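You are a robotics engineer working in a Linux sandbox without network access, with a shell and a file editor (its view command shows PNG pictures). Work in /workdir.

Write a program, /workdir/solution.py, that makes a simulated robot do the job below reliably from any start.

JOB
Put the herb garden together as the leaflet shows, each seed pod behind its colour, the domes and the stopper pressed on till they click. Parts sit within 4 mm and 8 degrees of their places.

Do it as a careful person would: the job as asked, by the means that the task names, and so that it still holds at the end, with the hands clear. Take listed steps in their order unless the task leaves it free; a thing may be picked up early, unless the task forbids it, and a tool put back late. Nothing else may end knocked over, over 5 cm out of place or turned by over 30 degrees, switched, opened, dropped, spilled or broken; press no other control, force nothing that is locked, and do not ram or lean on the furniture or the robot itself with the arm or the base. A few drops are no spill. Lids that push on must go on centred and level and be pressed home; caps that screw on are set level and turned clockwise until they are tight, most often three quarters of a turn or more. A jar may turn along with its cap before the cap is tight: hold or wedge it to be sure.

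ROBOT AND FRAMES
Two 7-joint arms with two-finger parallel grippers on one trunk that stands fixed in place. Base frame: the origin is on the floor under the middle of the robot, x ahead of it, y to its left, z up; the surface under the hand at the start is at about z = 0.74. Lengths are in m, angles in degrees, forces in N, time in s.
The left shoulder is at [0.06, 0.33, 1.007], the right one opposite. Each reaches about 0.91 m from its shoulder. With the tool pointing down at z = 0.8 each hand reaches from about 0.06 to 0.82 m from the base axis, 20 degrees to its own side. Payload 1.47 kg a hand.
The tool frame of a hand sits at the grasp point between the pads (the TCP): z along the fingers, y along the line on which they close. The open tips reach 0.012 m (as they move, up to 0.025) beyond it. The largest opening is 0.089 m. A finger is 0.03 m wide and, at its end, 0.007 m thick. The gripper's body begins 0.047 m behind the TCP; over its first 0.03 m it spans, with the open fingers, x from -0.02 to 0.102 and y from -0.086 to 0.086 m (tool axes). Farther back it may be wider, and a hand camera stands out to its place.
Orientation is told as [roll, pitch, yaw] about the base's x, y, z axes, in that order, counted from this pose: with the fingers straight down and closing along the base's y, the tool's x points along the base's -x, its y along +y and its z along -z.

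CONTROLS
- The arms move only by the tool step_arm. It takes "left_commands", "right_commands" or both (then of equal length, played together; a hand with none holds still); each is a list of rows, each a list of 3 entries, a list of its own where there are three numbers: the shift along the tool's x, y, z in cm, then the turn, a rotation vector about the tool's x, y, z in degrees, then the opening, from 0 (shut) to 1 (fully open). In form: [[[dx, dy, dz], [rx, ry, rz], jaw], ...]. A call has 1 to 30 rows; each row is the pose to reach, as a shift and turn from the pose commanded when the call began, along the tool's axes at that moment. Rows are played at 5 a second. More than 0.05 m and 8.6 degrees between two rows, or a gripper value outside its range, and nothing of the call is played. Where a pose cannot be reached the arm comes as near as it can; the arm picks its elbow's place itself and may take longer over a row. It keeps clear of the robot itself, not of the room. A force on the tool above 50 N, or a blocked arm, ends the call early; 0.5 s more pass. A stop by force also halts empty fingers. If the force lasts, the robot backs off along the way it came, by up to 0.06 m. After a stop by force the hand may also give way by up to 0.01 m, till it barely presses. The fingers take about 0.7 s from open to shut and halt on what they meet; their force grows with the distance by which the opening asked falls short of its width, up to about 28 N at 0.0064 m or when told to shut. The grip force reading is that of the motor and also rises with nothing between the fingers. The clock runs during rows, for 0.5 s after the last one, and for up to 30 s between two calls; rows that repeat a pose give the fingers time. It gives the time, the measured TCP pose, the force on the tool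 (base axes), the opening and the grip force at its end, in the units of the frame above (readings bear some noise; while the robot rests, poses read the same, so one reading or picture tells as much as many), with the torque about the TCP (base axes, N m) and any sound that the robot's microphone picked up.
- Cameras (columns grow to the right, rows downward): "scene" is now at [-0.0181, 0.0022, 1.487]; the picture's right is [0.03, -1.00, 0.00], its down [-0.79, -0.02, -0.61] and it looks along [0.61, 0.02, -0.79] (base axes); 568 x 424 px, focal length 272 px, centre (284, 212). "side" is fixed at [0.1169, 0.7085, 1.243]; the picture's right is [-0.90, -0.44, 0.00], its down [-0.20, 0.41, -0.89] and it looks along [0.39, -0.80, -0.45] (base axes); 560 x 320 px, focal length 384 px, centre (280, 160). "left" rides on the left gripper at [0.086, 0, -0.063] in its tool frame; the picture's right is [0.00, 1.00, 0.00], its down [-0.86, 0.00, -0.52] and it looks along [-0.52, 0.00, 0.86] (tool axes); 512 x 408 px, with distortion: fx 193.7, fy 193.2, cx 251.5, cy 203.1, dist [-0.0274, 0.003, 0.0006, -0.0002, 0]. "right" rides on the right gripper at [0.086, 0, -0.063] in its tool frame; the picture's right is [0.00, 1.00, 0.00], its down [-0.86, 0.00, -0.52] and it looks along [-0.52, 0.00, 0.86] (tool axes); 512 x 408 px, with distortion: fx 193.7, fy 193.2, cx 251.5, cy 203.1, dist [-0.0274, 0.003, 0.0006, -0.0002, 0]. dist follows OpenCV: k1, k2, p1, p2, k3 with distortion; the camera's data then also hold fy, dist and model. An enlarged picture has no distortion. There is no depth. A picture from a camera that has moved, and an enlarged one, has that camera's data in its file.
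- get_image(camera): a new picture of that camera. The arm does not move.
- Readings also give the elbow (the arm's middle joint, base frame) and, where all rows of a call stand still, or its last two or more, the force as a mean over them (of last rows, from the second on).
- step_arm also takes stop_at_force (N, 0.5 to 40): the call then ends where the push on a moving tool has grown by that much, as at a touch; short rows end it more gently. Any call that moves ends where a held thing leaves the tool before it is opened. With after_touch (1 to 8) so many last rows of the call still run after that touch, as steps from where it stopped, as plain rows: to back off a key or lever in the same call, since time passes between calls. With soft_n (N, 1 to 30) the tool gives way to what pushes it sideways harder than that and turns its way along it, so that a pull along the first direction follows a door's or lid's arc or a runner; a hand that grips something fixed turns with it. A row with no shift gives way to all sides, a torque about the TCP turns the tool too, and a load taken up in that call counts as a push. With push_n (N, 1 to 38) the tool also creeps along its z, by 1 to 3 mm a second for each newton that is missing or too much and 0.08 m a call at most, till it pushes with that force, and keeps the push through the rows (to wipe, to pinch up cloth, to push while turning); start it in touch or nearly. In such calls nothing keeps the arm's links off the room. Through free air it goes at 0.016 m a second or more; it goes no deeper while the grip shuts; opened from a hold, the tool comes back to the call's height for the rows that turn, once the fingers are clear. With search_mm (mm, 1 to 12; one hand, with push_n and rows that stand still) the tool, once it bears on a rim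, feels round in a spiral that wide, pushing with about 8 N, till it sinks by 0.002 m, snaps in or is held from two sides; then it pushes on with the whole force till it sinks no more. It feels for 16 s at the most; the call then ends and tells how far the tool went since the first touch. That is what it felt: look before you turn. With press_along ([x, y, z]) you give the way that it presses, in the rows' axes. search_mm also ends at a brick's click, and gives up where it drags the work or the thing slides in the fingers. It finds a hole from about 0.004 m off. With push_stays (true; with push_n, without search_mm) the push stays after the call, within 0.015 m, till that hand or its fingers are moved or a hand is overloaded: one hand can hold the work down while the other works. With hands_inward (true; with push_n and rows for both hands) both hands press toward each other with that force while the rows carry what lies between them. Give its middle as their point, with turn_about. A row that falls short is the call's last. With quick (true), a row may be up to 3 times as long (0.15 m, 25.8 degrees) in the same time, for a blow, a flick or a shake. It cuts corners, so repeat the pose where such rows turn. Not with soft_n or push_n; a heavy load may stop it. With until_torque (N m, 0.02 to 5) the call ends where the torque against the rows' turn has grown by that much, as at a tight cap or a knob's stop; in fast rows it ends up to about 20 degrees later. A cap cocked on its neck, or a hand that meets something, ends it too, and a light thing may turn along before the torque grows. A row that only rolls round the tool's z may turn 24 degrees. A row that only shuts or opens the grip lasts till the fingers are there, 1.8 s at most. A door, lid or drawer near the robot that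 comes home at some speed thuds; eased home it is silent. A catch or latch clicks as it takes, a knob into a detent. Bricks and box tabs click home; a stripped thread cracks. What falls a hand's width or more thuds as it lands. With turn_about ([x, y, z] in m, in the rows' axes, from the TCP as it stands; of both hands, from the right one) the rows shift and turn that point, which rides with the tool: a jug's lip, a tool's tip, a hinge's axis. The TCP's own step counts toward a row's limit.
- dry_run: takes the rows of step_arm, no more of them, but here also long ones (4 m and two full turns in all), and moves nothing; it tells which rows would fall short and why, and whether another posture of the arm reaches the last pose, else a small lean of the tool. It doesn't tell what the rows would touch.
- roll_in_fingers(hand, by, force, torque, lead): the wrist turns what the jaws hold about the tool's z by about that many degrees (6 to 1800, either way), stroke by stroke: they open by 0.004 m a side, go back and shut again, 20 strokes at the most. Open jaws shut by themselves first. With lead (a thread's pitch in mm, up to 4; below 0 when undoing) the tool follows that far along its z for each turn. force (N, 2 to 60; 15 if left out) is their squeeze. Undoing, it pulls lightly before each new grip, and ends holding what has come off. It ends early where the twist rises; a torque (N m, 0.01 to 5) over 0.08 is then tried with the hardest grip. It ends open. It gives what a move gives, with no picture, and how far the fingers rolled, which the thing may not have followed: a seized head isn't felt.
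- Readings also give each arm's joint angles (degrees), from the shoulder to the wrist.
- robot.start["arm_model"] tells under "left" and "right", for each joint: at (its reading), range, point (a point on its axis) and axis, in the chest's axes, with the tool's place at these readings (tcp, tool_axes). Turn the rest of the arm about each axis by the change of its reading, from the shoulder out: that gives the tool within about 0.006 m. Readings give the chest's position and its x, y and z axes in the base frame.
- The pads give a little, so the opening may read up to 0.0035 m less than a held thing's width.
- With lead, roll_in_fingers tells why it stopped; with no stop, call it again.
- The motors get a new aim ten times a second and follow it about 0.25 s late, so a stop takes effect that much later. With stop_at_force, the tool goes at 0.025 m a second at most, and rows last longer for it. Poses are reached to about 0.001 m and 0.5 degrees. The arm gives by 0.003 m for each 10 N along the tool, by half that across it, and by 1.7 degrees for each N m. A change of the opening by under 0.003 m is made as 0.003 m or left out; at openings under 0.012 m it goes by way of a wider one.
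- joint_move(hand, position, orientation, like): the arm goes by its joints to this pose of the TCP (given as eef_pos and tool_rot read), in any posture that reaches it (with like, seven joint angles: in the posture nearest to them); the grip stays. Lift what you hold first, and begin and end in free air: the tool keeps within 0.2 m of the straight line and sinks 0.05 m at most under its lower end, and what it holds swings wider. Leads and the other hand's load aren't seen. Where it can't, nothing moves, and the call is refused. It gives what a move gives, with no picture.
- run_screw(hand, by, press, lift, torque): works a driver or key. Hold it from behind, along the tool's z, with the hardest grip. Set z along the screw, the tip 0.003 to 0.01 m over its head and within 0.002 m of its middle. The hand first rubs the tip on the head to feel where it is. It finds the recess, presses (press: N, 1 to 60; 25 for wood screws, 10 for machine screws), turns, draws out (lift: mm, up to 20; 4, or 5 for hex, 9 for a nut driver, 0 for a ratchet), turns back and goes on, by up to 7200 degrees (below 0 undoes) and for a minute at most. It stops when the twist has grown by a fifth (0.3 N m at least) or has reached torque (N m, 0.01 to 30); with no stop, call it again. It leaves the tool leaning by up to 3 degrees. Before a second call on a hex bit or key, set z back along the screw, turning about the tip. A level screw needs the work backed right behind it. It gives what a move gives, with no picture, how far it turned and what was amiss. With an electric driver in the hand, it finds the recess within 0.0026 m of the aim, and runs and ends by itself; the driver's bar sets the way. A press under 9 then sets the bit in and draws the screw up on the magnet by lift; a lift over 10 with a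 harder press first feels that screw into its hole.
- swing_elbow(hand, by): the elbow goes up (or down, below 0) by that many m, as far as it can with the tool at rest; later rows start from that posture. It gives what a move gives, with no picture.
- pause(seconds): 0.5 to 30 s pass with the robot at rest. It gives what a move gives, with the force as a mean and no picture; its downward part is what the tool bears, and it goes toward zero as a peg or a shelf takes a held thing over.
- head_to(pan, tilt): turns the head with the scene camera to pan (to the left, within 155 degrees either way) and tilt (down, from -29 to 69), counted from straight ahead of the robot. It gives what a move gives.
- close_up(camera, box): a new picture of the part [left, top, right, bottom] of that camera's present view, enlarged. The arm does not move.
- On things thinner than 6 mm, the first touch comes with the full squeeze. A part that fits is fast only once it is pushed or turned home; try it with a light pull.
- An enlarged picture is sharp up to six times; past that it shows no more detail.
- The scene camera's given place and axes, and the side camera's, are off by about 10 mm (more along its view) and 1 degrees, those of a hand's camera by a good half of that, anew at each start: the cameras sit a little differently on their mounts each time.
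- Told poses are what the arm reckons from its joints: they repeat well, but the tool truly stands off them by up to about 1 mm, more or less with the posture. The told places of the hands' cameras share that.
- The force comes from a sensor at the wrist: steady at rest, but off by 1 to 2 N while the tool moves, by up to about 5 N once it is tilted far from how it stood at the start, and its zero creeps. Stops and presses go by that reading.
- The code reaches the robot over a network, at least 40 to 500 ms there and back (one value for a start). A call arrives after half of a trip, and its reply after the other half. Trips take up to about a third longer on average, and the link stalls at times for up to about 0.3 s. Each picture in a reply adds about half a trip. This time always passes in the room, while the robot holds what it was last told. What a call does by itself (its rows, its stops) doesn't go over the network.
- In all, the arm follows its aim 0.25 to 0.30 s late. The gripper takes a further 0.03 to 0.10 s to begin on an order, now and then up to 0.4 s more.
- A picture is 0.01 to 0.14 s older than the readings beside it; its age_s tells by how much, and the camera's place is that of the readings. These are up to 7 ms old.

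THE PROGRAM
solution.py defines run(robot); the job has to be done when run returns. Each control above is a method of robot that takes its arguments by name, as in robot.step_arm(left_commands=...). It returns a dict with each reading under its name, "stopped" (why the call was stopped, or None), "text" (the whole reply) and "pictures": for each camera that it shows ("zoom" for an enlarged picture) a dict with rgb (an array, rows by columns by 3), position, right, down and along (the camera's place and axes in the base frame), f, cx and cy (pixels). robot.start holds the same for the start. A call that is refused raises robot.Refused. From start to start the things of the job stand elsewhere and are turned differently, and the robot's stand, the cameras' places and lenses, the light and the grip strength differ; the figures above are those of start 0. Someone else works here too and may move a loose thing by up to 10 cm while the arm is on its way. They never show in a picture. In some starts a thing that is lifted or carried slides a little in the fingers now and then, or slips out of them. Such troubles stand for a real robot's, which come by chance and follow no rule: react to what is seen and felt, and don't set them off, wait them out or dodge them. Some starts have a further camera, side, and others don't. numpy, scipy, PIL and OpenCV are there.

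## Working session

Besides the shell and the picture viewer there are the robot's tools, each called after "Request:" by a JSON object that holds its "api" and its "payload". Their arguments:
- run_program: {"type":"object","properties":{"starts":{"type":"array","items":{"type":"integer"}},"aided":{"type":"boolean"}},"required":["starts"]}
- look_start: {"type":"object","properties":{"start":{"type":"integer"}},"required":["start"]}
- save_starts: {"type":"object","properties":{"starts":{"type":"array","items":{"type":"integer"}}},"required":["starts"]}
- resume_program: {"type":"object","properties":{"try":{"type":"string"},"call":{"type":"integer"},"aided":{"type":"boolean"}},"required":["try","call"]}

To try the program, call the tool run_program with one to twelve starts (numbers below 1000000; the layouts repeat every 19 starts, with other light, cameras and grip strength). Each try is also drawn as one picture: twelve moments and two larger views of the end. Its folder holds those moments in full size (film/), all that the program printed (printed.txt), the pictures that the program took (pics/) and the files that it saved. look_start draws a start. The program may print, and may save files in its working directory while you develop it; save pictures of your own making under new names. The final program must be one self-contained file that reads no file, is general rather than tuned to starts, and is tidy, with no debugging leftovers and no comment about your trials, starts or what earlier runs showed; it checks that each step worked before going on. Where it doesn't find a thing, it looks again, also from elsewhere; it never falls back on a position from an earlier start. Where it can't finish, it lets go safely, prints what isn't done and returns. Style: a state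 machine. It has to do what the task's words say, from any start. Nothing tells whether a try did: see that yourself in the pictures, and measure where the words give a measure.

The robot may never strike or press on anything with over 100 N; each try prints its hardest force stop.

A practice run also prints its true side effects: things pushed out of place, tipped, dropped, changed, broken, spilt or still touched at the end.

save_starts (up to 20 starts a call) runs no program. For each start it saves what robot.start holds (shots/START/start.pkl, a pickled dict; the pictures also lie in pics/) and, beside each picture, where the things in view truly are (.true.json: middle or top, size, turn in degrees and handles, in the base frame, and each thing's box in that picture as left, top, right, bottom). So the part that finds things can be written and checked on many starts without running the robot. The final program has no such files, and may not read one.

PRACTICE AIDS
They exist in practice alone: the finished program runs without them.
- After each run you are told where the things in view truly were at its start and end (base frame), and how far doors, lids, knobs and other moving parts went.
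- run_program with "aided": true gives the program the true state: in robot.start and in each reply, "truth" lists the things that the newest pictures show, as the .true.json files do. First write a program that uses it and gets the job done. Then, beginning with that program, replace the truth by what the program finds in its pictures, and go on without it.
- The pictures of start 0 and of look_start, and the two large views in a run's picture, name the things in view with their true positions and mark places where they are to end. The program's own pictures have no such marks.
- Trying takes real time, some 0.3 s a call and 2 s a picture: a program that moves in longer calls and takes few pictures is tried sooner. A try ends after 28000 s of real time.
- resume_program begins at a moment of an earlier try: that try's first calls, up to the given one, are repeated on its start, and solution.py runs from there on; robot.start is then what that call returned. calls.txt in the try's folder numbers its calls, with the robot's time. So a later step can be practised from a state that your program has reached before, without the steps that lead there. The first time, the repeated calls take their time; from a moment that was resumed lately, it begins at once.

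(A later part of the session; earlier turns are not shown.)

```bash
cd /workdir && md5sum solution.py dev/core.py /tmp/final_3ea33ae.py && wc -l solution.py && ls runs | tail -15
```

```text
3ea33aec867eb094fa73cb6a37bf980c  solution.py
3ea33aec867eb094fa73cb6a37bf980c  dev/core.py
3ea33aec867eb094fa73cb6a37bf980c  /tmp/final_3ea33ae.py
1820 solution.py
054_start170
054_start171
054_start172
054_start173
054_start174
054_start175
056_start168
057_start168
058_start168
059_start168
060_start168
061_start168
062_start168
063_start168
064_start168
```

Request:
{"api": "run_program", "payload": {"starts": [176,177,178,179,180,181,182,183]}}

```text
start 176: the program ran to its end; ended at 841 s after 456 calls; force stops 0; side effects: none; picture: runs/065_start176/film.png
truly, at the start (base frame, m): herb garden tank middle [0.534, 0.027, 0.775], turned -38.0 degrees; filter cartridge middle [0.637, 0.425, 0.77], turned -89.0 degrees; grow deck middle [0.526, 0.291, 0.76], turned 1.0 degrees; net basket middle [0.41, 0.423, 0.766], turned -89.0 degrees; basil seed pod middle [0.41, -0.305, 0.772], turned -90.0 degrees; net basket middle [0.486, 0.424, 0.766], turned -89.0 degrees; chive seed pod middle [0.41, -0.18, 0.772], turned -90.0 degrees; net basket middle [0.562, 0.425, 0.766], turned -89.0 degrees; thyme seed pod middle [0.41, -0.242, 0.772], turned -90.0 degrees; lamp post middle [0.532, -0.387, 0.752], turned -90.0 degrees; grow lamp middle [0.562, -0.296, 0.761], turned 180.0 degrees; sprouting dome middle [0.654, -0.177, 0.761], turned -90.0 degrees; sprouting dome middle [0.58, -0.168, 0.761], turned -54.0 degrees; sprouting dome middle [0.487, -0.177, 0.761], turned -90.0 degrees; filler stopper middle [0.48, -0.333, 0.755], turned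 -90.0 degrees; brown parts tray middle [0.532, -0.275, 0.747], turned -90.0 degrees
truly, at the end (base frame, m): herb garden tank middle [0.542, 0.029, 0.775], turned -36.0 degrees; filter cartridge middle [0.518, 0.058, 0.774], turned 144.0 degrees; grow deck middle [0.534, 0.018, 0.818], turned -37.0 degrees; net basket middle [0.588, -0.035, 0.804], turned -141.0 degrees; basil seed pod middle [0.466, 0.055, 0.814], turned -47.0 degrees; net basket middle [0.467, 0.055, 0.804], turned -128.0 degrees; chive seed pod middle [0.527, 0.01, 0.814], turned -98.0 degrees; net basket middle [0.527, 0.01, 0.804], turned -127.0 degrees; thyme seed pod middle [0.587, -0.034, 0.814], turned -67.0 degrees; lamp post middle [0.577, 0.077, 0.865], turned 144.0 degrees; grow lamp middle [0.55, 0.039, 0.948], turned -36.0 degrees; sprouting dome middle [0.527, 0.01, 0.834], turned -67.0 degrees; sprouting dome middle [0.588, -0.035, 0.834], turned -46.0 degrees; sprouting dome middle [0.467, 0.055, 0.834], turned -67.0 degrees; filler stopper middle [0.642, -0.024, 0.817], turned -7.0 degrees; brown parts tray middle [0.525, 0.346, 0.747], turned -89.0 degrees
basil dome: the part is not where it was
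The herb garden is put together.

start 177: the program ran to its end; ended at 876 s after 510 calls; force stops 0; side effects: none; picture: runs/065_start177/film.png
truly, at the start (base frame, m): herb garden tank middle [0.546, -0.108, 0.775], turned -12.0 degrees; filter cartridge middle [0.634, 0.275, 0.77], turned -90.0 degrees; grow deck middle [0.521, 0.143, 0.76], turned 0.0 degrees; net basket middle [0.407, 0.276, 0.766], turned -90.0 degrees; basil seed pod middle [0.387, -0.413, 0.772], turned -88.0 degrees; net basket middle [0.483, 0.276, 0.766], turned -90.0 degrees; chive seed pod middle [0.383, -0.288, 0.772], turned -88.0 degrees; net basket middle [0.559, 0.276, 0.766], turned -90.0 degrees; thyme seed pod middle [0.385, -0.35, 0.772], turned -88.0 degrees; lamp post middle [0.511, -0.491, 0.752], turned -88.0 degrees; grow lamp middle [0.539, -0.399, 0.761], turned -178.0 degrees; sprouting dome middle [0.627, -0.278, 0.761], turned -88.0 degrees; sprouting dome middle [0.55, -0.28, 0.761], turned -88.0 degrees; sprouting dome middle [0.46, -0.283, 0.761], turned -88.0 degrees; filler stopper middle [0.458, -0.439, 0.755], turned -88.0 degrees; brown parts tray middle [0.508, -0.38, 0.747], turned -88.0 degrees
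truly, at the end (base frame, m): herb garden tank middle [0.555, -0.108, 0.775], turned -11.0 degrees; filter cartridge middle [0.521, -0.092, 0.773], turned -161.0 degrees; grow deck middle [0.552, -0.121, 0.818], turned -11.0 degrees; net basket middle [0.623, -0.145, 0.804], turned -129.0 degrees; basil seed pod middle [0.475, -0.117, 0.814], turned -54.0 degrees; net basket middle [0.549, -0.131, 0.804], turned -147.0 degrees; chive seed pod middle [0.549, -0.13, 0.814], turned -24.0 degrees; net basket middle [0.475, -0.117, 0.804], turned -176.0 degrees; thyme seed pod middle [0.622, -0.145, 0.814], turned -38.0 degrees; lamp post middle [0.566, -0.05, 0.865], turned -11.0 degrees; grow lamp middle [0.558, -0.096, 0.948], turned -11.0 degrees; sprouting dome middle [0.623, -0.145, 0.834], turned -60.0 degrees; sprouting dome middle [0.549, -0.131, 0.834], turned -69.0 degrees; sprouting dome middle [0.475, -0.117, 0.834], turned -69.0 degrees; filler stopper middle [0.668, -0.112, 0.817], turned -86.0 degrees; brown parts tray middle [0.508, -0.38, 0.747], turned -88.0 degrees
thyme basket: the part is not where it was
lamp: the part slipped out of the fingers
The herb garden is put together.

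start 178: the program ran to its end; ended at 715 s after 459 calls; force stops 0; side effects: none; picture: runs/065_start178/film.png
truly, at the start (base frame, m): herb garden tank middle [0.593, 0.018, 0.775], turned 178.0 degrees; filter cartridge middle [0.686, 0.397, 0.77], turned -96.0 degrees; grow deck middle [0.562, 0.276, 0.76], turned -6.0 degrees; net basket middle [0.461, 0.42, 0.766], turned -96.0 degrees; basil seed pod middle [0.441, -0.308, 0.772], turned -90.0 degrees; net basket middle [0.536, 0.412, 0.766], turned -96.0 degrees; chive seed pod middle [0.441, -0.183, 0.772], turned -90.0 degrees; net basket middle [0.612, 0.404, 0.766], turned -96.0 degrees; thyme seed pod middle [0.441, -0.245, 0.772], turned -90.0 degrees; lamp post middle [0.564, -0.389, 0.752], turned -90.0 degrees; grow lamp middle [0.593, -0.298, 0.761], turned -180.0 degrees; sprouting dome middle [0.685, -0.178, 0.761], turned -90.0 degrees; sprouting dome middle [0.608, -0.179, 0.761], turned -90.0 degrees; sprouting dome middle [0.518, -0.179, 0.761], turned -90.0 degrees; filler stopper middle [0.512, -0.335, 0.755], turned -90.0 degrees; brown parts tray middle [0.563, -0.277, 0.747], turned -90.0 degrees
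truly, at the end (base frame, m): herb garden tank middle [0.599, 0.019, 0.775], turned 177.0 degrees; filter cartridge middle [0.637, 0.008, 0.773], turned -129.0 degrees; grow deck middle [0.599, 0.033, 0.818], turned 178.0 degrees; net basket middle [0.599, 0.042, 0.804], turned -161.0 degrees; basil seed pod middle [0.674, 0.039, 0.814], turned -47.0 degrees; net basket middle [0.524, 0.045, 0.804], turned -129.0 degrees; chive seed pod middle [0.599, 0.041, 0.814], turned -77.0 degrees; net basket middle [0.674, 0.039, 0.804], turned -130.0 degrees; thyme seed pod middle [0.524, 0.046, 0.814], turned -62.0 degrees; lamp post middle [0.597, -0.04, 0.865], turned 177.0 degrees; grow lamp middle [0.599, 0.007, 0.948], turned 177.0 degrees; sprouting dome middle [0.599, 0.042, 0.834], turned -47.0 degrees; sprouting dome middle [0.524, 0.045, 0.834], turned -59.0 degrees; sprouting dome middle [0.674, 0.039, 0.834], turned -62.0 degrees; filler stopper middle [0.486, 0.006, 0.817], turned -122.0 degrees; brown parts tray middle [0.567, 0.331, 0.747], turned -96.0 degrees
thyme dome: the part is not where it was
The herb garden is put together.

start 179: the program ran to its end; ended at 662 s after 438 calls; force stops 0; side effects: none; picture: runs/065_start179/film.png
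truly, at the start (base frame, m): herb garden tank middle [0.559, -0.004, 0.775], turned 173.0 degrees; filter cartridge middle [0.643, 0.341, 0.77], turned -88.0 degrees; grow deck middle [0.536, 0.204, 0.76], turned 2.0 degrees; net basket middle [0.416, 0.333, 0.766], turned -88.0 degrees; basil seed pod middle [0.412, -0.446, 0.772], turned -82.0 degrees; net basket middle [0.492, 0.335, 0.766], turned -88.0 degrees; chive seed pod middle [0.395, -0.322, 0.772], turned -82.0 degrees; net basket middle [0.568, 0.338, 0.766], turned -88.0 degrees; thyme seed pod middle [0.404, -0.383, 0.772], turned -82.0 degrees; lamp post middle [0.544, -0.51, 0.752], turned -82.0 degrees; grow lamp middle [0.562, -0.416, 0.761], turned -172.0 degrees; sprouting dome middle [0.643, -0.277, 0.761], turned 104.0 degrees; sprouting dome middle [0.56, -0.296, 0.761], turned -82.0 degrees; sprouting dome middle [0.471, -0.308, 0.761], turned -82.0 degrees; filler stopper middle [0.485, -0.464, 0.755], turned -82.0 degrees; brown parts tray middle [0.529, -0.399, 0.747], turned -82.0 degrees
truly, at the end (base frame, m): herb garden tank middle [0.576, -0.002, 0.775], turned 172.0 degrees; filter cartridge middle [0.612, -0.016, 0.773], turned -1.0 degrees; grow deck middle [0.578, 0.011, 0.818], turned 172.0 degrees; net basket middle [0.505, 0.031, 0.804], turned -127.0 degrees; basil seed pod middle [0.654, 0.009, 0.814], turned 13.0 degrees; net basket middle [0.579, 0.021, 0.804], turned -170.0 degrees; chive seed pod middle [0.579, 0.02, 0.814], turned -120.0 degrees; net basket middle [0.654, 0.01, 0.804], turned -143.0 degrees; thyme seed pod middle [0.504, 0.031, 0.814], turned -31.0 degrees; lamp post middle [0.568, -0.06, 0.865], turned 172.0 degrees; grow lamp middle [0.575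, -0.014, 0.948], turned 172.0 degrees; sprouting dome middle [0.654, 0.01, 0.834], turned 127.0 degrees; sprouting dome middle [0.579, 0.021, 0.834], turned -74.0 degrees; sprouting dome middle [0.505, 0.031, 0.834], turned -45.0 degrees; filler stopper middle [0.463, -0.004, 0.817], turned -104.0 degrees; brown parts tray middle [0.529, -0.399, 0.747], turned -82.0 degrees
The herb garden is put together.

start 180: the program ran to its end; ended at 688 s after 434 calls; force stops 0; side effects: none; picture: runs/065_start180/film.png
truly, at the start (base frame, m): herb garden tank middle [0.549, 0.069, 0.775], turned -16.0 degrees; filter cartridge middle [0.702, 0.443, 0.77], turned -90.0 degrees; grow deck middle [0.589, 0.311, 0.76], turned 0.0 degrees; net basket middle [0.475, 0.445, 0.766], turned -90.0 degrees; basil seed pod middle [0.467, -0.292, 0.772], turned -89.0 degrees; net basket middle [0.551, 0.444, 0.766], turned -90.0 degrees; chive seed pod middle [0.464, -0.167, 0.772], turned -89.0 degrees; net basket middle [0.627, 0.444, 0.766], turned -90.0 degrees; thyme seed pod middle [0.465, -0.229, 0.772], turned -89.0 degrees; lamp post middle [0.59, -0.372, 0.752], turned -89.0 degrees; grow lamp middle [0.618, -0.28, 0.761], turned -179.0 degrees; sprouting dome middle [0.708, -0.16, 0.761], turned -89.0 degrees; sprouting dome middle [0.631, -0.161, 0.761], turned -89.0 degrees; sprouting dome middle [0.558, -0.163, 0.761], turned -72.0 degrees; filler stopper middle [0.537, -0.319, 0.755], turned -89.0 degrees; brown parts tray middle [0.588, -0.26, 0.747], turned -89.0 degrees
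truly, at the end (base frame, m): herb garden tank middle [0.558, 0.073, 0.775], turned -14.0 degrees; filter cartridge middle [0.524, 0.09, 0.773], turned 165.0 degrees; grow deck middle [0.554, 0.06, 0.818], turned -15.0 degrees; net basket middle [0.478, 0.068, 0.804], turned -105.0 degrees; basil seed pod middle [0.478, 0.069, 0.814], turned -32.0 degrees; net basket middle [0.551, 0.05, 0.804], turned -180.0 degrees; chive seed pod middle [0.551, 0.05, 0.814], turned -89.0 degrees; net basket middle [0.624, 0.032, 0.804], turned -119.0 degrees; thyme seed pod middle [0.624, 0.032, 0.814], turned -58.0 degrees; lamp post middle [0.572, 0.13, 0.865], turned 166.0 degrees; grow lamp middle [0.561, 0.085, 0.948], turned -14.0 degrees; sprouting dome middle [0.624, 0.032, 0.834], turned -73.0 degrees; sprouting dome middle [0.478, 0.068, 0.834], turned -59.0 degrees; sprouting dome middle [0.551, 0.05, 0.834], turned -57.0 degrees; filler stopper middle [0.67, 0.062, 0.817], turned -150.0 degrees; brown parts tray middle [0.589, 0.366, 0.747], turned -90.0 degrees
The herb garden is put together.

start 181: the program ran to its end; ended at 814 s after 418 calls; force stops 0; side effects: none; picture: runs/065_start181/film.png
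truly, at the start (base frame, m): herb garden tank middle [0.524, -0.078, 0.775], turned 10.0 degrees; filter cartridge middle [0.642, 0.295, 0.77], turned -93.0 degrees; grow deck middle [0.523, 0.168, 0.76], turned -3.0 degrees; net basket middle [0.415, 0.307, 0.766], turned -93.0 degrees; basil seed pod middle [0.398, -0.417, 0.772], turned -89.0 degrees; net basket middle [0.491, 0.303, 0.766], turned -93.0 degrees; chive seed pod middle [0.395, -0.292, 0.772], turned -89.0 degrees; net basket middle [0.567, 0.299, 0.766], turned -93.0 degrees; thyme seed pod middle [0.396, -0.354, 0.772], turned -89.0 degrees; lamp post middle [0.522, -0.497, 0.752], turned -89.0 degrees; grow lamp middle [0.55, -0.405, 0.761], turned -179.0 degrees; sprouting dome middle [0.655, -0.301, 0.761], turned -3.0 degrees; sprouting dome middle [0.562, -0.286, 0.761], turned -89.0 degrees; sprouting dome middle [0.472, -0.288, 0.761], turned -89.0 degrees; filler stopper middle [0.468, -0.444, 0.755], turned -89.0 degrees; brown parts tray middle [0.526, 0.223, 0.747], turned -93.0 degrees
truly, at the end (base frame, m): herb garden tank middle [0.53, -0.076, 0.775], turned 10.0 degrees; filter cartridge middle [0.492, -0.074, 0.773], turned -143.0 degrees; grow deck middle [0.531, -0.089, 0.818], turned 10.0 degrees; net basket middle [0.607, -0.087, 0.804], turned 107.0 degrees; basil seed pod middle [0.459, -0.114, 0.814], turned -47.0 degrees; net basket middle [0.533, -0.1, 0.804], turned -144.0 degrees; chive seed pod middle [0.533, -0.101, 0.814], turned -108.0 degrees; net basket middle [0.459, -0.113, 0.804], turned -167.0 degrees; thyme seed pod middle [0.606, -0.088, 0.814], turned -34.0 degrees; lamp post middle [0.52, -0.018, 0.865], turned 10.0 degrees; grow lamp middle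 [0.529, -0.064, 0.948], turned 10.0 degrees; sprouting dome middle [0.607, -0.087, 0.834], turned 24.0 degrees; sprouting dome middle [0.459, -0.113, 0.834], turned -64.0 degrees; sprouting dome middle [0.533, -0.1, 0.834], turned -64.0 degrees; filler stopper middle [0.636, -0.04, 0.817], turned -81.0 degrees; brown parts tray middle [0.519, -0.385, 0.747], turned -89.0 degrees
The herb garden is put together.

start 182: the program ran to its end; ended at 669 s after 434 calls; force stops 0; side effects: none; picture: runs/065_start182/film.png
truly, at the start (base frame, m): herb garden tank middle [0.508, 0.042, 0.775], turned 142.0 degrees; filter cartridge middle [0.619, 0.428, 0.77], turned -88.0 degrees; grow deck middle [0.511, 0.292, 0.76], turned 2.0 degrees; net basket middle [0.392, 0.421, 0.766], turned -88.0 degrees; basil seed pod middle [0.406, -0.306, 0.772], turned -90.0 degrees; net basket middle [0.468, 0.424, 0.766], turned -88.0 degrees; chive seed pod middle [0.405, -0.181, 0.772], turned -90.0 degrees; net basket middle [0.544, 0.426, 0.766], turned -88.0 degrees; thyme seed pod middle [0.405, -0.243, 0.772], turned -90.0 degrees; lamp post middle [0.528, -0.388, 0.752], turned -90.0 degrees; grow lamp middle [0.558, -0.296, 0.761], turned -180.0 degrees; sprouting dome middle [0.649, -0.177, 0.761], turned -90.0 degrees; sprouting dome middle [0.572, -0.177, 0.761], turned -90.0 degrees; sprouting dome middle [0.463, -0.181, 0.761], turned -24.0 degrees; filler stopper middle [0.476, -0.334, 0.755], turned -90.0 degrees; brown parts tray middle [0.528, -0.276, 0.747], turned -90.0 degrees
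truly, at the end (base frame, m): herb garden tank middle [0.51, 0.042, 0.775], turned 142.0 degrees; filter cartridge middle [0.535, 0.011, 0.774], turned -37.0 degrees; grow deck middle [0.518, 0.052, 0.818], turned 142.0 degrees; net basket middle [0.464, 0.106, 0.804], turned -128.0 degrees; basil seed pod middle [0.582, 0.014, 0.814], turned -113.0 degrees; net basket middle [0.582, 0.014, 0.804], turned -129.0 degrees; chive seed pod middle [0.523, 0.059, 0.814], turned -98.0 degrees; net basket middle [0.523, 0.06, 0.804], turned -125.0 degrees; thyme seed pod middle [0.464, 0.106, 0.814], turned -52.0 degrees; lamp post middle [0.473, -0.004, 0.865], turned 142.0 degrees; grow lamp middle [0.501, 0.033, 0.948], turned 142.0 degrees; sprouting dome middle [0.464, 0.106, 0.834], turned -52.0 degrees; sprouting dome middle [0.523, 0.06, 0.834], turned -67.0 degrees; sprouting dome middle [0.582, 0.014, 0.834], turned -4.0 degrees; filler stopper middle [0.411, 0.097, 0.817], turned -7.0 degrees; brown parts tray middle [0.51, 0.347, 0.747], turned -88.0 degrees
basil dome: the part is not where it was
The herb garden is put together.

start 183: the program ran to its end; ended at 730 s after 448 calls; force stops 0; side effects: none; picture: runs/065_start183/film.png
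truly, at the start (base frame, m): herb garden tank middle [0.522, 0.006, 0.775], turned 9.0 degrees; filter cartridge middle [0.634, 0.384, 0.77], turned -87.0 degrees; grow deck middle [0.528, 0.246, 0.76], turned 3.0 degrees; net basket middle [0.407, 0.373, 0.766], turned -87.0 degrees; basil seed pod middle [0.384, -0.291, 0.772], turned -90.0 degrees; net basket middle [0.483, 0.377, 0.766], turned -87.0 degrees; chive seed pod middle [0.384, -0.166, 0.772], turned -90.0 degrees; net basket middle [0.559, 0.38, 0.766], turned -87.0 degrees; thyme seed pod middle [0.384, -0.228, 0.772], turned -90.0 degrees; lamp post middle [0.506, -0.373, 0.752], turned -90.0 degrees; grow lamp middle [0.536, -0.282, 0.761], turned 180.0 degrees; sprouting dome middle [0.628, -0.164, 0.761], turned -90.0 degrees; sprouting dome middle [0.551, -0.163, 0.761], turned -90.0 degrees; sprouting dome middle [0.461, -0.163, 0.761], turned -90.0 degrees; filler stopper middle [0.454, -0.319, 0.755], turned -90.0 degrees; brown parts tray middle [0.506, -0.261, 0.747], turned -90.0 degrees
truly, at the end (base frame, m): herb garden tank middle [0.527, 0.005, 0.775], turned 9.0 degrees; filter cartridge middle [0.489, 0.006, 0.773], turned -153.0 degrees; grow deck middle [0.529, -0.01, 0.818], turned 9.0 degrees; net basket middle [0.604, -0.007, 0.804], turned -112.0 degrees; basil seed pod middle [0.455, -0.031, 0.814], turned -52.0 degrees; net basket middle [0.455, -0.031, 0.804], turned -171.0 degrees; chive seed pod middle [0.53, -0.019, 0.814], turned -63.0 degrees; net basket middle [0.53, -0.019, 0.804], turned -125.0 degrees; thyme seed pod middle [0.604, -0.008, 0.814], turned -51.0 degrees; lamp post middle [0.518, 0.063, 0.865], turned -171.0 degrees; grow lamp middle [0.525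, 0.017, 0.948], turned 9.0 degrees; sprouting dome middle [0.53, -0.019, 0.834], turned -66.0 degrees; sprouting dome middle [0.604, -0.007, 0.834], turned -81.0 degrees; sprouting dome middle [0.455, -0.031, 0.834], turned -82.0 degrees; filler stopper middle [0.634, 0.039, 0.817], turned -97.0 degrees; brown parts tray middle [0.526, 0.301, 0.747], turned -87.0 degrees
thyme basket: the part is not where it was
The herb garden is put together.
```

```bash
cd /workdir && cat dev/judge.py && head -3 /tmp/j49.txt; ls runs/065_start176; tail -5 runs/065_start176/printed.txt
```

```text
"""judge.py FILE: rows 'start tank(x y yaw) filter(x y z) deck(x y z yaw) baskets*3(x y z) basil chive thyme post(x y z yaw) lamp(x y z yaw) domes*3 stopper' in mm"""
import sys,numpy as np
for line in open(sys.argv[1]):
    if not line.strip(): continue
    parts=[np.array(p.split(),float) for p in line.split(';')]
    n=int(parts[0][0]); tank,filt,deck,b1,basil,b2,chive,b3,thyme,post,lamp,d1,d2,d3,stop=parts[1:]
    a=np.radians(tank[3]); R=np.array([[np.cos(a),-np.sin(a)],[np.sin(a),np.cos(a)]]); o=tank[:2]-R@[0,13.7]
    loc=lambda p:np.append(R.T@(p[:2]-o),p[2])
    holes=[(-75,-10),(0,-10),(75,-10)]
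    e={'filter':loc(filt)-(-37.5,22.5,773),'deck':loc(deck)-(0,0,817.5),'post':loc(post)-(0,73,865),'lamp':loc(lamp)-(0,73-45.5,948),'stopper':loc(stop)-(112,31,817)}
    for k,p,h in zip(('basil','chive','thyme'),(basil,chive,thyme),holes): e[k]=loc(p)-(*h,814)
    for k,ps,z in (('basket',(b1,b2,b3),804),('dome',(d1,d2,d3),834)):
        for i,(p,h) in enumerate(zip(sorted(map(loc,ps),key=lambda p:p[0]),holes)): e[k+str(i)]=p-(*h,z)
    w=max(e,key=lambda k:np.linalg.norm(e[k])); yaw=[float((p[3]-tank[3]+m/2)%m-m/2) for p,m in ((deck,360),(post,180),(lamp,360))]
    print(n,'worst',w,e[w].round(1),'%.1f mm'%np.linalg.norm(e[w]),'lamp',e['lamp'].round(1),'yaws',yaw)
    if len(sys.argv)>2: print('   ',*[f'{k}{e[k][:2].round(1)}' for k in ('filter','deck','post','stopper','basket1','chive','dome1')])
152;591 -67 775 -89;599 -30 773;577 -67 818 -90;567 -143 804;565 8 814;566 7 804;566 -67 814;566 -67 804;567 -143 814;650 -67 865 -89;603 -68 948 -89;566 -67 834;567 -143 834;566 7 834;609 -179 817
153;509 151 775 22;472 144 773;514 138 818 23;448 99 804;448 100 814;517 129 804;518 128 814;586 157 804;586 157 814;487 205 865 -158;505 162 948 22;586 157 834;517 129 834;448 99 834;606 209 817
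154;535 103 775 165;570 85 773;539 116 818 166;468 144 804;614 107 814;541 125 804;541 124 814;615 106 804;469 144 814;520 46 865 165;532 91 948 165;468 144 834;541 125 834;615 106 834;423 113 817
calls.txt
film
film.png
pics
printed.txt
solution.py
basil dome: the part is not where it was
The herb garden is put together.
```

```bash
cd /workdir && cat > /tmp/j65.txt <<'E'
176;542 29 775 -36;518 58 774;534 18 818 -37;588 -35 804;466 55 814;467 55 804;527 10 814;527 10 804;587 -34 814;577 77 865 144;550 39 948 -36;527 10 834;588 -35 834;467 55 834;642 -24 817
177;555 -108 775 -11;521 -92 773;552 -121 818 -11;623 -145 804;475 -117 814;549 -131 804;549 -130 814;475 -117 804;622 -145 814;566 -50 865 -11;558 -96 948 -11;623 -145 834;549 -131 834;475 -117 834;668 -112 817
178;599 19 775 177;637 8 773;599 33 818 178;599 42 804;674 39 814;524 45 804;599 41 814;674 39 804;524 46 814;597 -40 865 177;599 7 948 177;599 42 834;524 45 834;674 39 834;486 6 817
179;576 -2 775 172;612 -16 773;578 11 818 172;505 31 804;654 9 814;579 21 804;579 20 814;654 10 804;504 31 814;568 -60 865 172;575 -14 948 172;654 10 834;579 21 834;505 31 834;463 -4 817
180;558 73 775 -14;524 90 773;554 60 818 -15;478 68 804;478 69 814;551 50 804;551 50 814;624 32 804;624 32 814;572 130 865 166;561 85 948 -14;624 32 834;478 68 834;551 50 834;670 62 817
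181;530 -76 775 10;492 -74 773;531 -89 818 10;607 -87 804;459 -114 814;533 -100 804;533 -101 814;459 -113 804;606 -88 814;520 -18 865 10;529 -64 948 10;607 -87 834;459 -113 834;533 -100 834;636 -40 817
182;510 42 775 142;535 11 774;518 52 818 142;464 106 804;582 14 814;582 14 804;523 59 814;523 60 804;464 106 814;473 -4 865 142;501 33 948 142;464 106 834;523 60 834;582 14 834;411 97 817
183;527 5 775 9;489 6 773;529 -10 818 9;604 -7 804;455 -31 814;455 -31 804;530 -19 814;530 -19 804;604 -8 814;518 63 865 -171;525 17 948 9;530 -19 834;604 -7 834;455 -31 834;634 39 817
E
python3 dev/judge.py /tmp/j65.txt
```

```text
176 worst basil [-1.8  0.1  0. ] 1.8 mm lamp [ 0.6 -1.   0. ] yaws [-1.0, 0.0, 0.0]
177 worst thyme [-2.2  0.2  0. ] 2.2 mm lamp [ 0.7 -1.4  0. ] yaws [0.0, 0.0, 0.0]
178 worst basket2 [1.3 1.7 0. ] 2.1 mm lamp [-0.6 -1.8  0. ] yaws [1.0, 0.0, 0.0]
179 worst basil [-0.7  2.   0. ] 2.1 mm lamp [-0.7 -1.8  0. ] yaws [0.0, 0.0, 0.0]
180 worst basil [-1.7  0.5  0. ] 1.7 mm lamp [ 0.  -1.4  0. ] yaws [-1.0, 0.0, 0.0]
181 worst thyme [-2.2 -1.3  0. ] 2.6 mm lamp [ 1.1 -1.8  0. ] yaws [0.0, 0.0, 0.0]
182 worst chive [0.2 2.3 0. ] 2.3 mm lamp [ 1.6 -1.2  0. ] yaws [0.0, 0.0, 0.0]
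183 worst filter [ 0.1 -1.9  0. ] 1.9 mm lamp [-0.1 -1.6  0. ] yaws [0.0, 0.0, 0.0]
```

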